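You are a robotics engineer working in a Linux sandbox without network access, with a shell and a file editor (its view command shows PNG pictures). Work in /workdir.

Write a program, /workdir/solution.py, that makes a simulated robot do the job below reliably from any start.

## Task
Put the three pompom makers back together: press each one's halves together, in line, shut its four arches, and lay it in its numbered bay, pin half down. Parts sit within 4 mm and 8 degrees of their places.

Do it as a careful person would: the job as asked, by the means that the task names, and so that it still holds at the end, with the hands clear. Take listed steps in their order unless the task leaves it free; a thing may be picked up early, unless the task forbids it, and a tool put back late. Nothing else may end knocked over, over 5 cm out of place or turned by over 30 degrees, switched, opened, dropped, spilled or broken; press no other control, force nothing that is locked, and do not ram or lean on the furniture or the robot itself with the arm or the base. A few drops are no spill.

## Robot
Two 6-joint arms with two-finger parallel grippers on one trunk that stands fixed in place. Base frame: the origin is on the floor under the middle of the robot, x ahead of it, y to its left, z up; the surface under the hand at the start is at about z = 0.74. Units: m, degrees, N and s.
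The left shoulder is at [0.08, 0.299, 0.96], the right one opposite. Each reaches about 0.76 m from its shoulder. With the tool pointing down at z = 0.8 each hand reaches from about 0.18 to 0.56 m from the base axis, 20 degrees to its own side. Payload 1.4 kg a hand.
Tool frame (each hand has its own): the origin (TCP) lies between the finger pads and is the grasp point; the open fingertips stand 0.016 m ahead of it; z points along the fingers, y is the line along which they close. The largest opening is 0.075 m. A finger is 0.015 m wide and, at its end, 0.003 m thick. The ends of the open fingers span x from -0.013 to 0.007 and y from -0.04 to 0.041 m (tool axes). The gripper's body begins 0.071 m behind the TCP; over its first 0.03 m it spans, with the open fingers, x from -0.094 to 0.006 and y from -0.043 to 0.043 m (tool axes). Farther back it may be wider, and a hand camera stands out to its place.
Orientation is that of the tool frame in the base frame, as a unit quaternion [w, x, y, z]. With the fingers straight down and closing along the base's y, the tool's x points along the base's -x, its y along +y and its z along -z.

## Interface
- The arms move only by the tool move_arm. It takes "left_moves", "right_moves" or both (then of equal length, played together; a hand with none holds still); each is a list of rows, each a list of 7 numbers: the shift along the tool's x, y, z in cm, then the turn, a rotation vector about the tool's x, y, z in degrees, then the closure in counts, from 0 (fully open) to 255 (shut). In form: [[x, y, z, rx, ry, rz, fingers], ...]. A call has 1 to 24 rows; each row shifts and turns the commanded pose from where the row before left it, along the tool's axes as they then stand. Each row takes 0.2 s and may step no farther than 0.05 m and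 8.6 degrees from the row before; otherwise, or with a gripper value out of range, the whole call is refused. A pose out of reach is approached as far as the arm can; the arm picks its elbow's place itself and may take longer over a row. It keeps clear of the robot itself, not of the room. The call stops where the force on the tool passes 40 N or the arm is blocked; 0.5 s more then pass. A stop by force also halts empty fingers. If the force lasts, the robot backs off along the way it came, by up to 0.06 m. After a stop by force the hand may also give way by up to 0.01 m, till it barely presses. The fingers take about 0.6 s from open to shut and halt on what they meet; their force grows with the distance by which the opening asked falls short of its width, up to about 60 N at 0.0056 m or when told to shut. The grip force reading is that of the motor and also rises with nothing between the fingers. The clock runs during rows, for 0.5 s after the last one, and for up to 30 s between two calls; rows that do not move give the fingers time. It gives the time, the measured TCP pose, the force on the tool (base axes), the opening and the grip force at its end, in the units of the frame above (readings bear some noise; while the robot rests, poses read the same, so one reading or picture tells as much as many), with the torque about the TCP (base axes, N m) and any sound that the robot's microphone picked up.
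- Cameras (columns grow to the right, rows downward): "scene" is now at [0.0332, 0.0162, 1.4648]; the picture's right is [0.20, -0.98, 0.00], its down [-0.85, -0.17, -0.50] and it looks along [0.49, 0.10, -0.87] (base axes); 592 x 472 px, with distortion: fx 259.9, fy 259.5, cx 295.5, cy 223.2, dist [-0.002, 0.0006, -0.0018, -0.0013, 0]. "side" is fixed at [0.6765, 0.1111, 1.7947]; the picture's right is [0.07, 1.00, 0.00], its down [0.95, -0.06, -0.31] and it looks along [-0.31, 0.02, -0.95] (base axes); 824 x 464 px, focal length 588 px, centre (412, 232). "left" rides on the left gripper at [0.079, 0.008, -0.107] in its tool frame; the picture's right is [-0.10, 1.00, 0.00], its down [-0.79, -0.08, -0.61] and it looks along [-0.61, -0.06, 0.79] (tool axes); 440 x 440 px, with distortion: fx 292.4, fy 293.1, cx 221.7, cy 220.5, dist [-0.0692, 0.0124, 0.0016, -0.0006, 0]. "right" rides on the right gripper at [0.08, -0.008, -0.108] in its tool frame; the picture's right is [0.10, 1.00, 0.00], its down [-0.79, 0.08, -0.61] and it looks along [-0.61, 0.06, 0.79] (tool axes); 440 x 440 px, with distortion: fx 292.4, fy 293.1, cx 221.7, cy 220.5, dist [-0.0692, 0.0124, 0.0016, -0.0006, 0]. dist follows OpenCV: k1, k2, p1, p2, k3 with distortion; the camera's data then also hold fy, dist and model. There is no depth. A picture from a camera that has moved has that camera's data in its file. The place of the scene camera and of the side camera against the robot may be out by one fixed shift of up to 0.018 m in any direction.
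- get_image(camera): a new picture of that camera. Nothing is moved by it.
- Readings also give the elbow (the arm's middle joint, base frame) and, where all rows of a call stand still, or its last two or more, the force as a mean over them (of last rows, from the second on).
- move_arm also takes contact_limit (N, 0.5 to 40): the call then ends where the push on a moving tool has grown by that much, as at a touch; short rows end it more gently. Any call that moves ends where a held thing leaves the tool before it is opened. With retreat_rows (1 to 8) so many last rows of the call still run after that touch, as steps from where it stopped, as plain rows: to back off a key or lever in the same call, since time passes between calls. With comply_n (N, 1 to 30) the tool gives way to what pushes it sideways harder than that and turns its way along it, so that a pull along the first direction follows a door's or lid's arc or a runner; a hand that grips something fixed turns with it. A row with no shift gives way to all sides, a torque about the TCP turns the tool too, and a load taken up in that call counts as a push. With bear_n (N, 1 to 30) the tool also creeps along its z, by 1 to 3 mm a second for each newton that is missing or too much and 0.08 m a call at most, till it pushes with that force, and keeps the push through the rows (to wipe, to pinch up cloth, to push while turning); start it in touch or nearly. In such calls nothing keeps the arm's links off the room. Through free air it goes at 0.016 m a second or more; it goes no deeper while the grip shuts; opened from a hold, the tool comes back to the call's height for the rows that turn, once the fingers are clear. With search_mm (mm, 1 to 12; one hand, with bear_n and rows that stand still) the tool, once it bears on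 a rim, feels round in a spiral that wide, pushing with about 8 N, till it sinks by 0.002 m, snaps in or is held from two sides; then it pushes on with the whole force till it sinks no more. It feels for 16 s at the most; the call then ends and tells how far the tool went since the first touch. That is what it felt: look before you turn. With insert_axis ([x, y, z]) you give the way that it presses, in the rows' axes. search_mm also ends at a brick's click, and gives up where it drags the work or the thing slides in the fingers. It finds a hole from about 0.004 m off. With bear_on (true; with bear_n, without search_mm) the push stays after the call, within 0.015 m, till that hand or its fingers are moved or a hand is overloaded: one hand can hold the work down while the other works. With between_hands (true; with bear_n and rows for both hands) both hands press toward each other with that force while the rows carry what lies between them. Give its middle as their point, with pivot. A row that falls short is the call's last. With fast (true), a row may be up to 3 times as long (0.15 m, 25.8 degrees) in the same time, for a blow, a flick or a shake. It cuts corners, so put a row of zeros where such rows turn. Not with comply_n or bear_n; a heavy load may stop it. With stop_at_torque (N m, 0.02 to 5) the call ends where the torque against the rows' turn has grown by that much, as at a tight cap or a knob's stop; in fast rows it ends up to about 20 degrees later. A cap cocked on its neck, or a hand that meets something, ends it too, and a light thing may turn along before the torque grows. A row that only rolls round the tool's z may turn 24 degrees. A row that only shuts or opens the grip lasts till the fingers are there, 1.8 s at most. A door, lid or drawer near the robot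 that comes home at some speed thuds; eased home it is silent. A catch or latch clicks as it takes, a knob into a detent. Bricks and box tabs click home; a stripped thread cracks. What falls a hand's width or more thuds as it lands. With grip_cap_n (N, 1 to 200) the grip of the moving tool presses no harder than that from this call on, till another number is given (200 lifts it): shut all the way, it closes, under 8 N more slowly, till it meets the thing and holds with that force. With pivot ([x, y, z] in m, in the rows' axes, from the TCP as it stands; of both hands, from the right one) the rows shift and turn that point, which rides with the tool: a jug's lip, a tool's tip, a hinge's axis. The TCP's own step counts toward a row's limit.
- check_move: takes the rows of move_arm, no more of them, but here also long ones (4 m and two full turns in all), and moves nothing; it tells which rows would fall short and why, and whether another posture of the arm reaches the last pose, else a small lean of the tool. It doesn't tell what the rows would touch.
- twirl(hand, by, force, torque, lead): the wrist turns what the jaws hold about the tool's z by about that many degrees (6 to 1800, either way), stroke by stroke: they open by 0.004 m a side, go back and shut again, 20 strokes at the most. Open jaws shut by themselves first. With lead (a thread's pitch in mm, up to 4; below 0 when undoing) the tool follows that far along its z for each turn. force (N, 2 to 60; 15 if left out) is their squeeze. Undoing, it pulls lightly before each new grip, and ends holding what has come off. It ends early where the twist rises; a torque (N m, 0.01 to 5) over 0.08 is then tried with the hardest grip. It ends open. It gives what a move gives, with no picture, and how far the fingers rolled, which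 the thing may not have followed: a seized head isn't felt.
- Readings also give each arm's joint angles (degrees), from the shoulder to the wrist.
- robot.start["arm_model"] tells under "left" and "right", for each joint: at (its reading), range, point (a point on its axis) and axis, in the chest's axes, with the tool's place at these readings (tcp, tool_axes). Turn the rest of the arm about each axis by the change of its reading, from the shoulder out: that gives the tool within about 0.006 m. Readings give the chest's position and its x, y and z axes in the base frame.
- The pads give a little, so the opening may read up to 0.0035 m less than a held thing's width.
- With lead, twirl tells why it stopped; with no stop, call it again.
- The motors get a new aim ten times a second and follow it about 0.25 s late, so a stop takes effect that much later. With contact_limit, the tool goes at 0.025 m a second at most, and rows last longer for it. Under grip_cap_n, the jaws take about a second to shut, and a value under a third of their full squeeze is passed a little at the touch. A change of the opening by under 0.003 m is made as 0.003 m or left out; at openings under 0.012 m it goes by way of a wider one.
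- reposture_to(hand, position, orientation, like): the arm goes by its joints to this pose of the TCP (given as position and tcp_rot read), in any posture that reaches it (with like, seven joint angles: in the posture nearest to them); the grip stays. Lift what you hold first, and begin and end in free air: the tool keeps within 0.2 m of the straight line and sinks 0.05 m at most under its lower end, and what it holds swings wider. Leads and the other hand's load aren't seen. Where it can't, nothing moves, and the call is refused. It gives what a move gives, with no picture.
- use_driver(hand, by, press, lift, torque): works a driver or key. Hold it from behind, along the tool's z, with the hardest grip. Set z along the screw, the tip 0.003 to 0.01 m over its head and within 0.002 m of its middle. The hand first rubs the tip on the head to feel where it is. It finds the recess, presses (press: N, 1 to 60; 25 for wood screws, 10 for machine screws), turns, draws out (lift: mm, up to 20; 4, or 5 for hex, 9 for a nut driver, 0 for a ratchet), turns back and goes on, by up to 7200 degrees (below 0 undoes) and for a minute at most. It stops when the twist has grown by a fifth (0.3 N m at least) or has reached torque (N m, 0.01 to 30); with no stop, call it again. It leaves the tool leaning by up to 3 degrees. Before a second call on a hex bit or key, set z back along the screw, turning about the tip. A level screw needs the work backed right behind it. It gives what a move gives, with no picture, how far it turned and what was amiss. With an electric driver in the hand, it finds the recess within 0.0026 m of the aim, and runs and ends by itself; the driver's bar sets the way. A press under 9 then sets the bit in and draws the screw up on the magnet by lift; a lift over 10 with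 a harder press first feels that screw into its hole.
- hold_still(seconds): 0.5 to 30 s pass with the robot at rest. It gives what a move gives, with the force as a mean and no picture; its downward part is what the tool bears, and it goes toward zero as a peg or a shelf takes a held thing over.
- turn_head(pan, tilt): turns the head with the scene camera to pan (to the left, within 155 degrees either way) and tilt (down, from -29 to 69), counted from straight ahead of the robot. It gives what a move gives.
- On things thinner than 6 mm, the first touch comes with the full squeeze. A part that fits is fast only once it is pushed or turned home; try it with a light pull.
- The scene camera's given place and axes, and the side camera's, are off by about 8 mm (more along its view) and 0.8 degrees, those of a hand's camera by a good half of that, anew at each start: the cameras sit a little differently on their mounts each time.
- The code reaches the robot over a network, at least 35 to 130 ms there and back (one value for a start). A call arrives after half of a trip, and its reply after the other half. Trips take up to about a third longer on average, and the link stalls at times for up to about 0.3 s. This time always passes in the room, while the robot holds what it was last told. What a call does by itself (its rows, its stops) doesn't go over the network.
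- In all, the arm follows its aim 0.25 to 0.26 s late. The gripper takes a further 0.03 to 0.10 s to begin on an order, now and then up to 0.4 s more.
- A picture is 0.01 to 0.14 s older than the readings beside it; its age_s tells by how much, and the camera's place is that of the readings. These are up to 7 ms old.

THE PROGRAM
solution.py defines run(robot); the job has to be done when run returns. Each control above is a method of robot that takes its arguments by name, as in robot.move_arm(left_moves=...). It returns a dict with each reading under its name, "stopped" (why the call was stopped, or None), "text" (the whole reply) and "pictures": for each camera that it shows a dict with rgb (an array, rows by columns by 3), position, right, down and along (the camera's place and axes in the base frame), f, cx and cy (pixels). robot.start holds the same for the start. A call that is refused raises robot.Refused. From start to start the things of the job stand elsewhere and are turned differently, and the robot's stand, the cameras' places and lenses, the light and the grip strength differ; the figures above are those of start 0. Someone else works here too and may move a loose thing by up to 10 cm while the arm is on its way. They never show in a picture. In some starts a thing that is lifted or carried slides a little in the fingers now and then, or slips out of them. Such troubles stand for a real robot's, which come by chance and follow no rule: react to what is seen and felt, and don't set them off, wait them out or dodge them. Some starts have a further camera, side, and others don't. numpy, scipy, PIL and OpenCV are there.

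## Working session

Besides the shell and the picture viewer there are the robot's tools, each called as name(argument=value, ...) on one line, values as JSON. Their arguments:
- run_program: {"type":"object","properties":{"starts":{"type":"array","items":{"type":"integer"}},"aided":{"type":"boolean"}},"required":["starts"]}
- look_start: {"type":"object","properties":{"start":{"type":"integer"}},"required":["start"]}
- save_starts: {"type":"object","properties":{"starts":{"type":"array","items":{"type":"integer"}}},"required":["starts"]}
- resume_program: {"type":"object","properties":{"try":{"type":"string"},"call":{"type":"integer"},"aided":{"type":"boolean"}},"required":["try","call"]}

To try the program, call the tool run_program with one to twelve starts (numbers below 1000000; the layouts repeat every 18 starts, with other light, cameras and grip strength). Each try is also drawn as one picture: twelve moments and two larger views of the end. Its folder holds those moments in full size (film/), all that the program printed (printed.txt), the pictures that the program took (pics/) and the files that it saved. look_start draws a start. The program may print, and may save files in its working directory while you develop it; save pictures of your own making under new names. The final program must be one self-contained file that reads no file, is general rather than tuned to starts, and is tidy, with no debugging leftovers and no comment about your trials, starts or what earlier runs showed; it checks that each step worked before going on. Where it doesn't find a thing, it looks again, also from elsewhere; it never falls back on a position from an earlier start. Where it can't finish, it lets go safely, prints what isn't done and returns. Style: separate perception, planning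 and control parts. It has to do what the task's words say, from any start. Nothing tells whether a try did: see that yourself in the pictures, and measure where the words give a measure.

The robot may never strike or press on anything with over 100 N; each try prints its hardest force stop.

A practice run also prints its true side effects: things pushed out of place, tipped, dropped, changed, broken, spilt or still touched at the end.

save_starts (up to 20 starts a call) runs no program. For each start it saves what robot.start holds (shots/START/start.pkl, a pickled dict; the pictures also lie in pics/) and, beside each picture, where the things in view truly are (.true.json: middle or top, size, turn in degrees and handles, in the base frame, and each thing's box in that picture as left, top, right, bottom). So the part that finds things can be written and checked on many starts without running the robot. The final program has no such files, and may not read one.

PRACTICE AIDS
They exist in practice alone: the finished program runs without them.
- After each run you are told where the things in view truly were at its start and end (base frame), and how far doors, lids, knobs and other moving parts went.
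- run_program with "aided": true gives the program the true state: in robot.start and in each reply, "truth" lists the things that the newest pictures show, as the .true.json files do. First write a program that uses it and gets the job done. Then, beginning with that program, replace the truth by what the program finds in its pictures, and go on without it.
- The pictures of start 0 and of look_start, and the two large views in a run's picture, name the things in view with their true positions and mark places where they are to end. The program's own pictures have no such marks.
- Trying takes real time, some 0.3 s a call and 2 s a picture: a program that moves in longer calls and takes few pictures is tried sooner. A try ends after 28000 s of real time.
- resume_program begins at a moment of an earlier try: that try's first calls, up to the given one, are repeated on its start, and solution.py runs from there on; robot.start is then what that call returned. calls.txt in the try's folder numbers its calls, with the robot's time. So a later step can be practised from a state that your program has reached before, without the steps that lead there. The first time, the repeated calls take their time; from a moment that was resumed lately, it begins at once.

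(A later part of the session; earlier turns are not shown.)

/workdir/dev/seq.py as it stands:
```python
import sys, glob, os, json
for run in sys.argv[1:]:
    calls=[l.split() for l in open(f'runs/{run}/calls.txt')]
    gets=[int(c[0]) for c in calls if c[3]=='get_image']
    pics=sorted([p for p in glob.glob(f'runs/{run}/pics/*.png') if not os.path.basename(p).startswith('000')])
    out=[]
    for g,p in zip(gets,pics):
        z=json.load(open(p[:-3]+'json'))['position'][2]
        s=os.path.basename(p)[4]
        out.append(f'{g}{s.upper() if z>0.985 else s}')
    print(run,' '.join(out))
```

View /workdir/tmp/sheet.png

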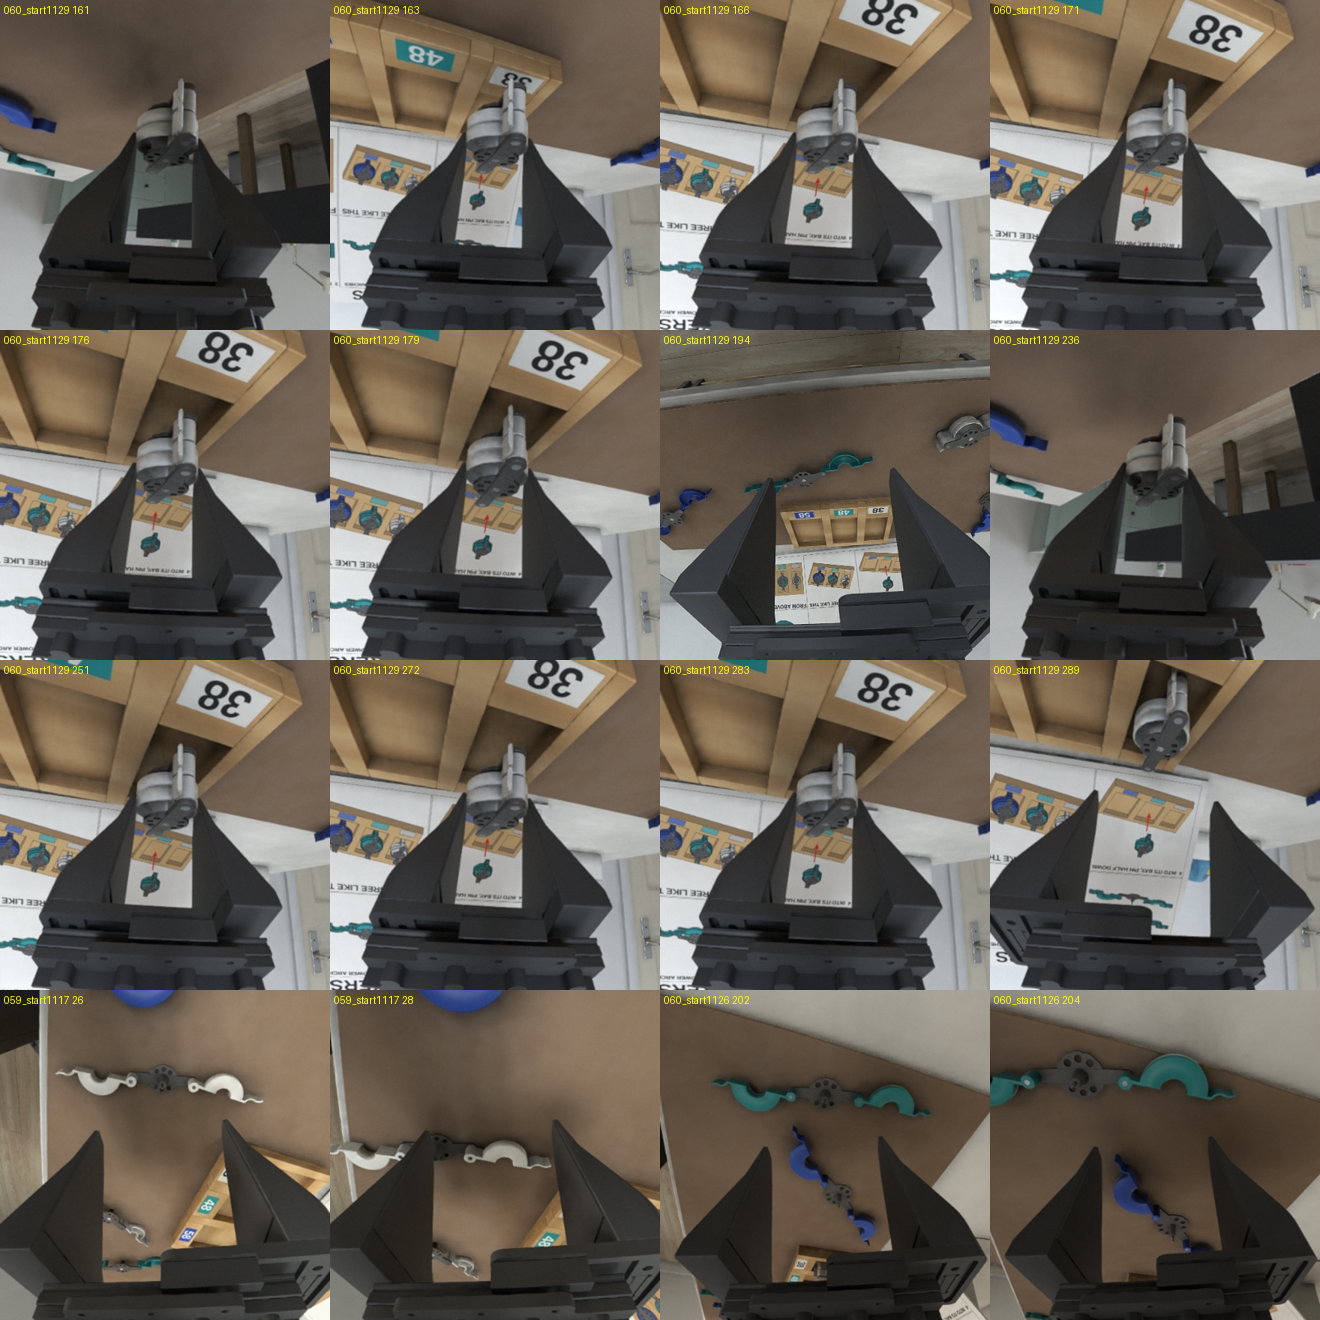

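run_program(starts=[1130,1131,1132,1133,1134,1139])

```text
start 1130: the program ran to its end; ended at 1001 s after 528 calls; force stops 0; side effects: none; picture: runs/061_start1130/film.png
truly, at the start (base frame, m): pin half middle [0.452, 0.174, 0.762], turned -129.0 degrees; pin half middle [0.581, 0.377, 0.762], turned 11.0 degrees; pin half middle [0.521, 0.282, 0.762], turned 6.0 degrees; socket half middle [0.533, -0.423, 0.757], turned 93.0 degrees; socket half middle [0.571, -0.153, 0.757], turned -172.0 degrees; socket half middle [0.582, -0.245, 0.757], turned -169.0 degrees; blue second lower arch middle [0.446, 0.271, 0.761], turned to 170.0 degrees (shut 0.0, open 180.0); white first lower arch middle [0.418, 0.13, 0.76], turned to 172.0 degrees (shut 0.0, open 180.0); white second lower arch middle [0.487, 0.217, 0.76], turned to 168.0 degrees (shut 0.0, open 180.0); teal second lower arch middle [0.517, 0.363, 0.76], turned to 169.0 degrees (shut 0.0, open 180.0); blue first lower arch middle [0.596, 0.292, 0.761], turned to 168.0 degrees (shut 0.0, open 180.0); white first upper arch middle [0.532, -0.368, 0.759], turned to 166.0 degrees (shut 0.0, open 180.0); white second upper arch middle [0.538, -0.477, 0.749], turned to 171.0 degrees (shut 0.0, open 180.0); blue first upper arch middle [0.508, -0.263, 0.754], turned to 170.0 degrees (shut 0.0, open 180.0); work board middle [0.536, 0.02, 0.744], turned -90.0 degrees; teal first lower arch middle [0.645, 0.392, 0.76], turned to 170.0 degrees (shut 0.0, open 180.0)
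truly, at the end (base frame, m): pin half middle [0.639, 0.093, 0.77], turned 2.0 degrees; pin half middle [0.641, 0.026, 0.77], turned 0.0 degrees; pin half middle [0.641, -0.045, 0.77], turned -2.0 degrees; socket half middle [0.639, 0.093, 0.782], turned -180.0 degrees; socket half middle [0.641, 0.026, 0.782], turned -180.0 degrees; socket half middle [0.641, -0.045, 0.782], turned 178.0 degrees; pompom kit box middle [0.444, -0.759, 0.758], turned 3.0 degrees
truly, parts that move: blue second lower arch turns from 0 (shut) to 180 (open) degrees: 170 at the start, -0 to 170 on the way, 0 at the end; white first lower arch turns from 0 (shut) to 180 (open) degrees: 172 at the start, -0 to 172 on the way, 0 at the end; white second lower arch turns from 0 (shut) to 180 (open) degrees: 168 at the start, -0 to 168 on the way, 0 at the end; teal second lower arch turns from 0 (shut) to 180 (open) degrees: 169 at the start, -0 to 169 on the way, 0 at the end; blue first lower arch turns from 0 (shut) to 180 (open) degrees: 168 at the start, 0 to 168 on the way, 0 at the end; white first upper arch turns from 0 (shut) to 180 (open) degrees: 166 at the start, -0 to 166 on the way, 0 at the end; white second upper arch turns from 0 (shut) to 180 (open) degrees: 171 at the start, -0 to 172 on the way, 0 at the end; blue first upper arch turns from 0 (shut) to 180 (open) degrees: 170 at the start, -0 to 170 on the way, 0 at the end
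The 38 mm maker lies shut in its bay.
The 48 mm maker lies shut in its bay.
The 58 mm maker lies shut in its bay.

start 1131: the program ran to its end; ended at 951 s after 510 calls; force stops 0; side effects: none; picture: runs/061_start1131/film.png
truly, at the start (base frame, m): pin half middle [0.484, 0.021, 0.762], turned 95.0 degrees; pin half middle [0.557, 0.393, 0.762], turned 154.0 degrees; pin half middle [0.504, 0.277, 0.762], turned -161.0 degrees; socket half middle [0.54, -0.458, 0.757], turned 162.0 degrees; socket half middle [0.49, -0.221, 0.757], turned 16.0 degrees; socket half middle [0.521, -0.288, 0.757], turned 4.0 degrees; teal first lower arch middle [0.497, 0.42, 0.76], turned to 170.0 degrees (shut 0.0, open 180.0); white first upper arch middle [0.488, -0.44, 0.754], turned to 166.0 degrees (shut 0.0, open 180.0); blue first lower arch middle [0.433, 0.251, 0.761], turned to 168.0 degrees (shut 0.0, open 180.0); blue second upper arch middle [0.446, -0.296, 0.754], turned to 169.0 degrees (shut 0.0, open 180.0); teal second upper arch middle [0.428, -0.241, 0.754], turned to 170.0 degrees (shut 0.0, open 180.0); blue second lower arch middle [0.575, 0.304, 0.761], turned to 170.0 degrees (shut 0.0, open 180.0); white second upper arch middle [0.593, -0.473, 0.754], turned to 171.0 degrees (shut 0.0, open 180.0); teal second lower arch middle [0.616, 0.366, 0.76], turned to 169.0 degrees (shut 0.0, open 180.0); blue first upper arch middle [0.596, -0.279, 0.754], turned to 170.0 degrees (shut 0.0, open 180.0)
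truly, at the end (base frame, m): pin half middle [0.64, 0.041, 0.77], turned -179.0 degrees; pin half middle [0.639, -0.022, 0.77], turned 179.0 degrees; pin half middle [0.641, -0.096, 0.77], turned 179.0 degrees; socket half middle [0.64, 0.041, 0.782], turned -179.0 degrees; socket half middle [0.639, -0.022, 0.782], turned -1.0 degrees; socket half middle [0.641, -0.096, 0.782], turned -1.0 degrees
truly, parts that move: teal first lower arch turns from 0 (shut) to 180 (open) degrees: 170 at the start, -0 to 170 on the way, 0 at the end; white first upper arch turns from 0 (shut) to 180 (open) degrees: 166 at the start, -0 to 166 on the way, 0 at the end; blue first lower arch turns from 0 (shut) to 180 (open) degrees: 168 at the start, -0 to 168 on the way, 0 at the end; blue second upper arch turns from 0 (shut) to 180 (open) degrees: 169 at the start, -0 to 169 on the way, 0 at the end; teal second upper arch turns from 0 (shut) to 180 (open) degrees: 170 at the start, -0 to 170 on the way, 0 at the end; blue second lower arch turns from 0 (shut) to 180 (open) degrees: 170 at the start, 0 to 170 on the way, -0 at the end; white second upper arch turns from 0 (shut) to 180 (open) degrees: 171 at the start, -0 to 171 on the way, 0 at the end; teal second lower arch turns from 0 (shut) to 180 (open) degrees: 169 at the start, -0 to 169 on the way, 0 at the end
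The 38 mm maker lies shut in its bay.
The 48 mm maker lies shut in its bay.
The 58 mm maker lies shut in its bay.

start 1132: the program ran to its end; ended at 1040 s after 526 calls; force stops 0; side effects: none; picture: runs/061_start1132/film.png
truly, at the start (base frame, m): pin half middle [0.357, 0.108, 0.762], turned -23.0 degrees; pin half middle [0.381, 0.517, 0.761], turned -148.0 degrees; pin half middle [0.393, 0.231, 0.762], turned -174.0 degrees; socket half middle [0.484, -0.33, 0.757], turned -163.0 degrees; socket half middle [0.338, -0.089, 0.757], turned -121.0 degrees; socket half middle [0.483, -0.232, 0.757], turned 17.0 degrees; teal first upper arch middle [0.305, -0.145, 0.754], turned to 168.0 degrees (shut 0.0, open 180.0); blue first lower arch middle [0.318, 0.221, 0.761], turned to 168.0 degrees (shut 0.0, open 180.0); teal second upper arch middle [0.37, -0.032, 0.754], turned to 170.0 degrees (shut 0.0, open 180.0); white second lower arch middle [0.306, 0.129, 0.76], turned to 168.0 degrees (shut 0.0, open 180.0); blue second lower arch middle [0.468, 0.242, 0.761], turned to 170.0 degrees (shut 0.0, open 180.0); white first lower arch middle [0.408, 0.088, 0.76], turned to 172.0 degrees (shut 0.0, open 180.0); work board middle [0.436, 0.07, 0.744], turned -90.0 degrees; blue second upper arch middle [0.411, -0.256, 0.754], turned to 169.0 degrees (shut 0.0, open 180.0); teal first lower arch middle [0.327, 0.481, 0.767], turned to 170.0 degrees (shut 0.0, open 180.0); maker holder middle [0.53, 0.067, 0.759], turned -90.0 degrees
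truly, at the end (base frame, m): pin half middle [0.537, 0.142, 0.77], turned 0.0 degrees; pin half middle [0.537, 0.077, 0.77], turned -1.0 degrees; pin half middle [0.538, 0.003, 0.77], turned 179.0 degrees; socket half middle [0.537, 0.142, 0.782], turned 180.0 degrees; socket half middle [0.537, 0.077, 0.782], turned -1.0 degrees; socket half middle [0.538, 0.003, 0.782], turned 0.0 degrees; pompom kit box middle [0.344, -0.709, 0.758], turned 3.0 degrees
truly, parts that move: teal first upper arch turns from 0 (shut) to 180 (open) degrees: 168 at the start, -0 to 168 on the way, 0 at the end; blue first lower arch turns from 0 (shut) to 180 (open) degrees: 168 at the start, -0 to 168 on the way, 0 at the end; teal second upper arch turns from 0 (shut) to 180 (open) degrees: 170 at the start, -0 to 170.6 on the way, 0 at the end; white second lower arch turns from 0 (shut) to 180 (open) degrees: 168 at the start, -0 to 168 on the way, 0 at the end; blue second lower arch turns from 0 (shut) to 180 (open) degrees: 170 at the start, -0 to 170 on the way, 0 at the end; white first lower arch turns from 0 (shut) to 180 (open) degrees: 172 at the start, -0 to 172 on the way, 0 at the end; blue second upper arch turns from 0 (shut) to 180 (open) degrees: 169 at the start, -0 to 169.7 on the way, 0 at the end; teal first lower arch turns from 0 (shut) to 180 (open) degrees: 170 at the start, -0 to 170 on the way, 0 at the end
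Looking again, because the 58 mm pin half is not where it was.
The 38 mm maker lies shut in its bay.
The 48 mm maker lies shut in its bay.
The 58 mm maker lies shut in its bay.

start 1133: the program ran to its end; ended at 978 s after 535 calls; force stops 0; side effects: none; picture: runs/061_start1133/film.png
truly, at the start (base frame, m): pin half middle [0.471, -0.031, 0.762], turned 146.0 degrees; pin half middle [0.584, 0.271, 0.762], turned 176.0 degrees; pin half middle [0.521, 0.132, 0.762], turned 6.0 degrees; socket half middle [0.469, -0.532, 0.757], turned -157.0 degrees; socket half middle [0.477, -0.195, 0.757], turned 110.0 degrees; socket half middle [0.538, -0.381, 0.757], turned 36.0 degrees; white first upper arch middle [0.418, -0.553, 0.754], turned to 166.0 degrees (shut 0.0, open 180.0); blue second upper arch middle [0.478, -0.427, 0.754], turned to 169.0 degrees (shut 0.0, open 180.0); white second upper arch middle [0.519, -0.509, 0.754], turned to 171.0 degrees (shut 0.0, open 180.0); teal first lower arch middle [0.519, 0.274, 0.76], turned to 170.0 degrees (shut 0.0, open 180.0); blue second lower arch middle [0.446, 0.121, 0.761], turned to 170.0 degrees (shut 0.0, open 180.0); teal second upper arch middle [0.502, -0.256, 0.754], turned to 170.0 degrees (shut 0.0, open 180.0); blue first upper arch middle [0.598, -0.334, 0.754], turned to 170.0 degrees (shut 0.0, open 180.0)
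truly, at the end (base frame, m): pin half middle [0.641, -0.059, 0.77], turned 180.0 degrees; pin half middle [0.641, -0.12, 0.77], turned 180.0 degrees; pin half middle [0.64, -0.197, 0.77], turned -1.0 degrees; socket half middle [0.641, -0.059, 0.782], turned -1.0 degrees; socket half middle [0.641, -0.12, 0.782], turned 180.0 degrees; socket half middle [0.64, -0.197, 0.782], turned 180.0 degrees
truly, parts that move: white first upper arch turns from 0 (shut) to 180 (open) degrees: 166 at the start, -0 to 166 on the way, -0 at the end; blue second upper arch turns from 0 (shut) to 180 (open) degrees: 169 at the start, -0 to 169 on the way, 0 at the end; white second upper arch turns from 0 (shut) to 180 (open) degrees: 171 at the start, -0 to 171 on the way, -0 at the end; teal first lower arch turns from 0 (shut) to 180 (open) degrees: 170 at the start, -0 to 170 on the way, 0 at the end; blue second lower arch turns from 0 (shut) to 180 (open) degrees: 170 at the start, -0 to 170 on the way, -0 at the end; teal second upper arch turns from 0 (shut) to 180 (open) degrees: 170 at the start, -0 to 170 on the way, -0 at the end; blue first upper arch turns from 0 (shut) to 180 (open) degrees: 170 at the start, -0 to 170 on the way, -0 at the end; white first lower arch turns from 0 (shut) to 180 (open) degrees: 172 at the start, -0 to 172 on the way, 0 at the end
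The 38 mm maker lies shut in its bay.
The 48 mm maker lies shut in its bay.
The 58 mm maker lies shut in its bay.

start 1134: the program ran to its end; ended at 1000 s after 523 calls; force stops 0; side effects: none; picture: runs/061_start1134/film.png
truly, at the start (base frame, m): pin half middle [0.386, 0.203, 0.762], turned 8.0 degrees; pin half middle [0.441, 0.498, 0.762], turned -133.0 degrees; pin half middle [0.45, 0.344, 0.762], turned -1.0 degrees; socket half middle [0.346, -0.232, 0.757], turned 98.0 degrees; socket half middle [0.332, 0.008, 0.757], turned -83.0 degrees; socket half middle [0.477, -0.17, 0.757], turned -42.0 degrees; white second lower arch middle [0.331, 0.196, 0.76], turned to 168.0 degrees (shut 0.0, open 180.0); teal first upper arch middle [0.341, -0.057, 0.754], turned to 168.0 degrees (shut 0.0, open 180.0); teal second upper arch middle [0.322, 0.073, 0.754], turned to 170.0 degrees (shut 0.0, open 180.0); blue second lower arch middle [0.374, 0.343, 0.761], turned to 170.0 degrees (shut 0.0, open 180.0); white first lower arch middle [0.44, 0.212, 0.76], turned to 172.0 degrees (shut 0.0, open 180.0); white first upper arch middle [0.339, -0.177, 0.754], turned to 166.0 degrees (shut 0.0, open 180.0); blue second upper arch middle [0.419, -0.121, 0.754], turned to 169.0 degrees (shut 0.0, open 180.0); work board middle [0.436, 0.07, 0.744], turned -90.0 degrees; teal first lower arch middle [0.397, 0.449, 0.76], turned to 170.0 degrees (shut 0.0, open 180.0); blue first lower arch middle [0.526, 0.344, 0.761], turned to 168.0 degrees (shut 0.0, open 180.0)
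truly, at the end (base frame, m): pin half middle [0.54, 0.141, 0.77], turned -1.0 degrees; pin half middle [0.54, 0.076, 0.77], turned 180.0 degrees; pin half middle [0.539, 0.005, 0.77], turned 0.0 degrees; socket half middle [0.54, 0.141, 0.782], turned 179.0 degrees; socket half middle [0.54, 0.076, 0.782], turned 179.0 degrees; socket half middle [0.539, 0.005, 0.782], turned 0.0 degrees; pompom kit box middle [0.344, -0.709, 0.758], turned 3.0 degrees
truly, parts that move: white second lower arch turns from 0 (shut) to 180 (open) degrees: 168 at the start, -0 to 168 on the way, 0 at the end; teal first upper arch turns from 0 (shut) to 180 (open) degrees: 168 at the start, -0 to 168.1 on the way, 0 at the end; teal second upper arch turns from 0 (shut) to 180 (open) degrees: 170 at the start, -0 to 172.1 on the way, 0 at the end; blue second lower arch turns from 0 (shut) to 180 (open) degrees: 170 at the start, -0 to 170.1 on the way, 0 at the end; white first lower arch turns from 0 (shut) to 180 (open) degrees: 172 at the start, 0 to 172 on the way, 0 at the end; white first upper arch turns from 0 (shut) to 180 (open) degrees: 166 at the start, -0 to 166 on the way, 0 at the end; blue second upper arch turns from 0 (shut) to 180 (open) degrees: 169 at the start, -0 to 169.1 on the way, 0 at the end; teal first lower arch turns from 0 (shut) to 180 (open) degrees: 170 at the start, -0 to 170 on the way, 0 at the end
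The 38 mm maker lies shut in its bay.
The 48 mm maker lies shut in its bay.
The 58 mm maker lies shut in its bay.

start 1139: the program ran to its end; ended at 982 s after 502 calls; force stops 0; side effects: none; picture: runs/061_start1139/film.png
truly, at the start (base frame, m): pin half middle [0.283, 0.133, 0.762], turned 125.0 degrees; pin half middle [0.38, 0.453, 0.762], turned 154.0 degrees; pin half middle [0.416, 0.329, 0.762], turned -16.0 degrees; socket half middle [0.444, -0.372, 0.757], turned 157.0 degrees; socket half middle [0.405, -0.15, 0.757], turned -10.0 degrees; socket half middle [0.34, -0.259, 0.757], turned 177.0 degrees; white first lower arch middle [0.25, 0.177, 0.76], turned to 172.0 degrees (shut 0.0, open 180.0); blue second lower arch middle [0.342, 0.347, 0.761], turned to 170.0 degrees (shut 0.0, open 180.0); white first upper arch middle [0.394, -0.35, 0.754], turned to 166.0 degrees (shut 0.0, open 180.0); white second lower arch middle [0.315, 0.088, 0.76], turned to 168.0 degrees (shut 0.0, open 180.0); blue first upper arch middle [0.264, -0.258, 0.754], turned to 170.0 degrees (shut 0.0, open 180.0); blue first lower arch middle [0.489, 0.31, 0.761], turned to 168.0 degrees (shut 0.0, open 180.0); blue second upper arch middle [0.416, -0.261, 0.754], turned to 169.0 degrees (shut 0.0, open 180.0); white second upper arch middle [0.495, -0.392, 0.754], turned to 171.0 degrees (shut 0.0, open 180.0); teal second lower arch middle [0.439, 0.426, 0.76], turned to 169.0 degrees (shut 0.0, open 180.0); teal first lower arch middle [0.32, 0.48, 0.76], turned to 170.0 degrees (shut 0.0, open 180.0)
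truly, at the end (base frame, m): pin half middle [0.487, 0.093, 0.77], turned 179.0 degrees; pin half middle [0.491, 0.027, 0.77], turned -180.0 degrees; pin half middle [0.489, -0.045, 0.77], turned 0.0 degrees; socket half middle [0.487, 0.093, 0.782], turned 0.0 degrees; socket half middle [0.491, 0.027, 0.782], turned 0.0 degrees; socket half middle [0.489, -0.045, 0.782], turned 180.0 degrees; pompom kit box middle [0.294, -0.759, 0.758], turned 3.0 degrees
truly, parts that move: white first lower arch turns from 0 (shut) to 180 (open) degrees: 172 at the start, -0 to 172 on the way, 0 at the end; blue second lower arch turns from 0 (shut) to 180 (open) degrees: 170 at the start, -0 to 170 on the way, -0 at the end; white first upper arch turns from 0 (shut) to 180 (open) degrees: 166 at the start, -0 to 166 on the way, 0 at the end; white second lower arch turns from 0 (shut) to 180 (open) degrees: 168 at the start, -0 to 168 on the way, 0 at the end; blue first upper arch turns from 0 (shut) to 180 (open) degrees: 170 at the start, -0 to 172.9 on the way, 0 at the end; blue first lower arch turns from 0 (shut) to 180 (open) degrees: 168 at the start, -0 to 168 on the way, -0 at the end; blue second upper arch turns from 0 (shut) to 180 (open) degrees: 169 at the start, -0 to 169 on the way, 0 at the end; white second upper arch turns from 0 (shut) to 180 (open) degrees: 171 at the start, -0 to 172.4 on the way, 0 at the end
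The 38 mm maker lies shut in its bay.
The 48 mm maker lies shut in its bay.
The 58 mm maker lies shut in its bay.
```

```bash
cd /workdir; cmp solution.py tmp/sol_059.py && cmp solution.py runs/061_start1139/solution.py && echo same; python dev/seq.py 061_start1132 | grep -o "[0-9]*l [0-9]*l [0-9]*L" ; n=$(python dev/seq.py 061_start1132 | grep -o "[0-9]*l [0-9]*l [0-9]*L" | tail -1 | awk '{gsub(/[lL]/,""); print $1","$2}'); echo $n; python dev/seq.py 061_start1132; grep -n -i "start[0-9]\|trial\|debug\|truth\|pickle" solution.py
```

```text
same
178l 184l 186L
334l 340l 342L
362l 364l 369L
362,364
061_start1132 2L 4R 6S 8L 10L 12L 14L 17R 19R 21R 23R 25r 27r 33r 35r 42r 46l 48l 55l 57l 64l 68r 70r 80r 82r 84r 89r 92r 97r 98r 106r 109r 113l 139r 142r 144r 155l 157l 168l 170l 173l 178l 184l 186L 188L 190L 192L 196R 198R 200R 202R 205l 207l 213l 216l 223l 227r 229r 235r 237r 239r 244r 249r 250r 258r 262r 266l 288r 292r 294r 305l 307l 316l 318l 321l 324l 329l 334l 340l 342L 344L 346L 348L 352R 354R 356R 358R 362l 364l 369L 371L 373L 375L 378R 380R 382R 384R 388l 390l 396l 398l 405l 409r 411r 418r 420r 422r 427r 432r 433r 441r 444r 448l 470r 473r 475r 482r 484r 497r 499r 502r 508r 510R 512R 514R 516R 519L 521L 523L 525L
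```

View /workdir/runs/061_start1132/film.png

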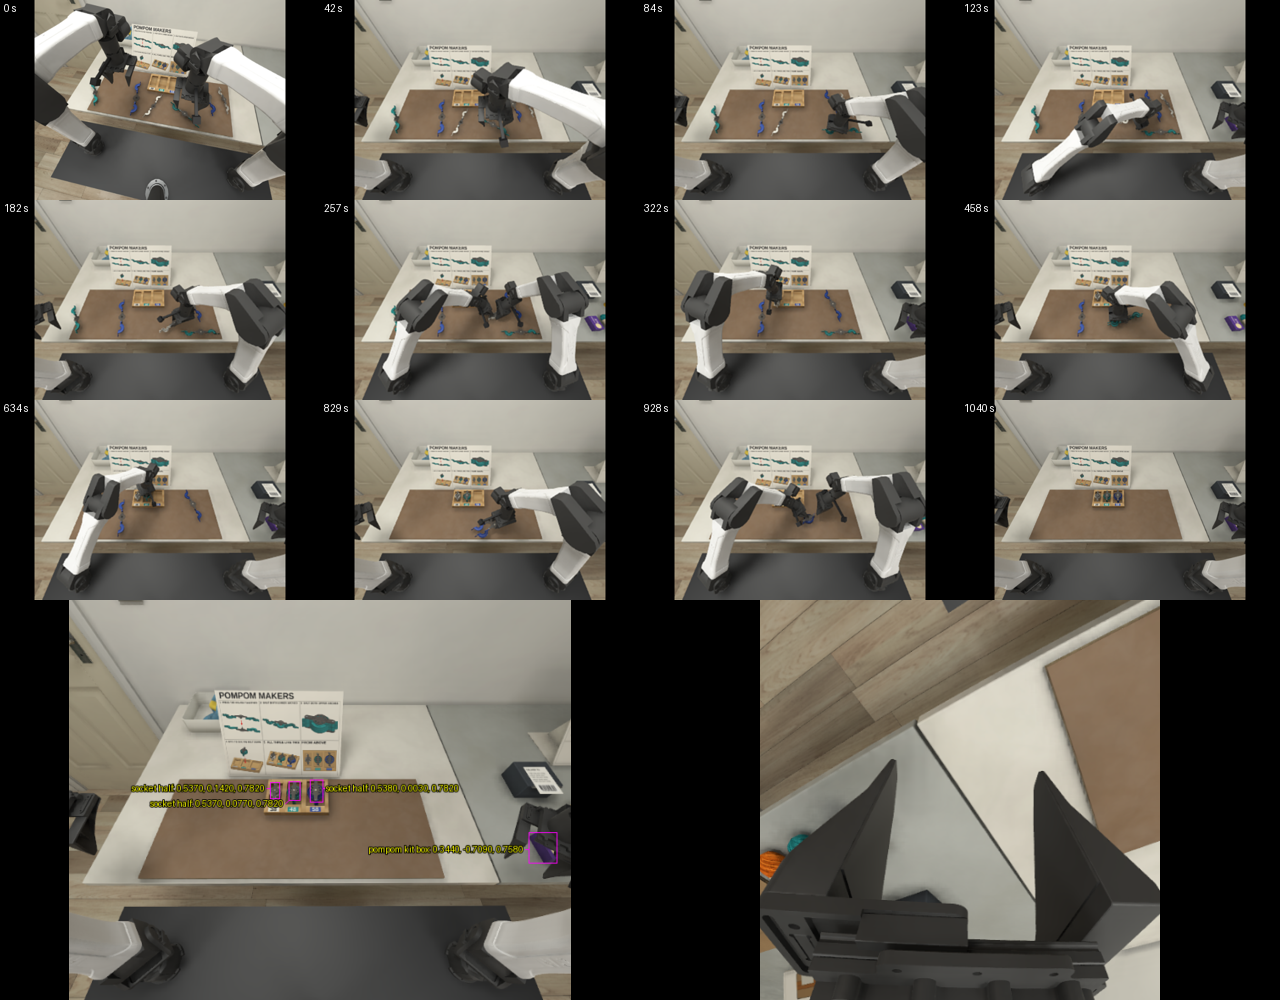

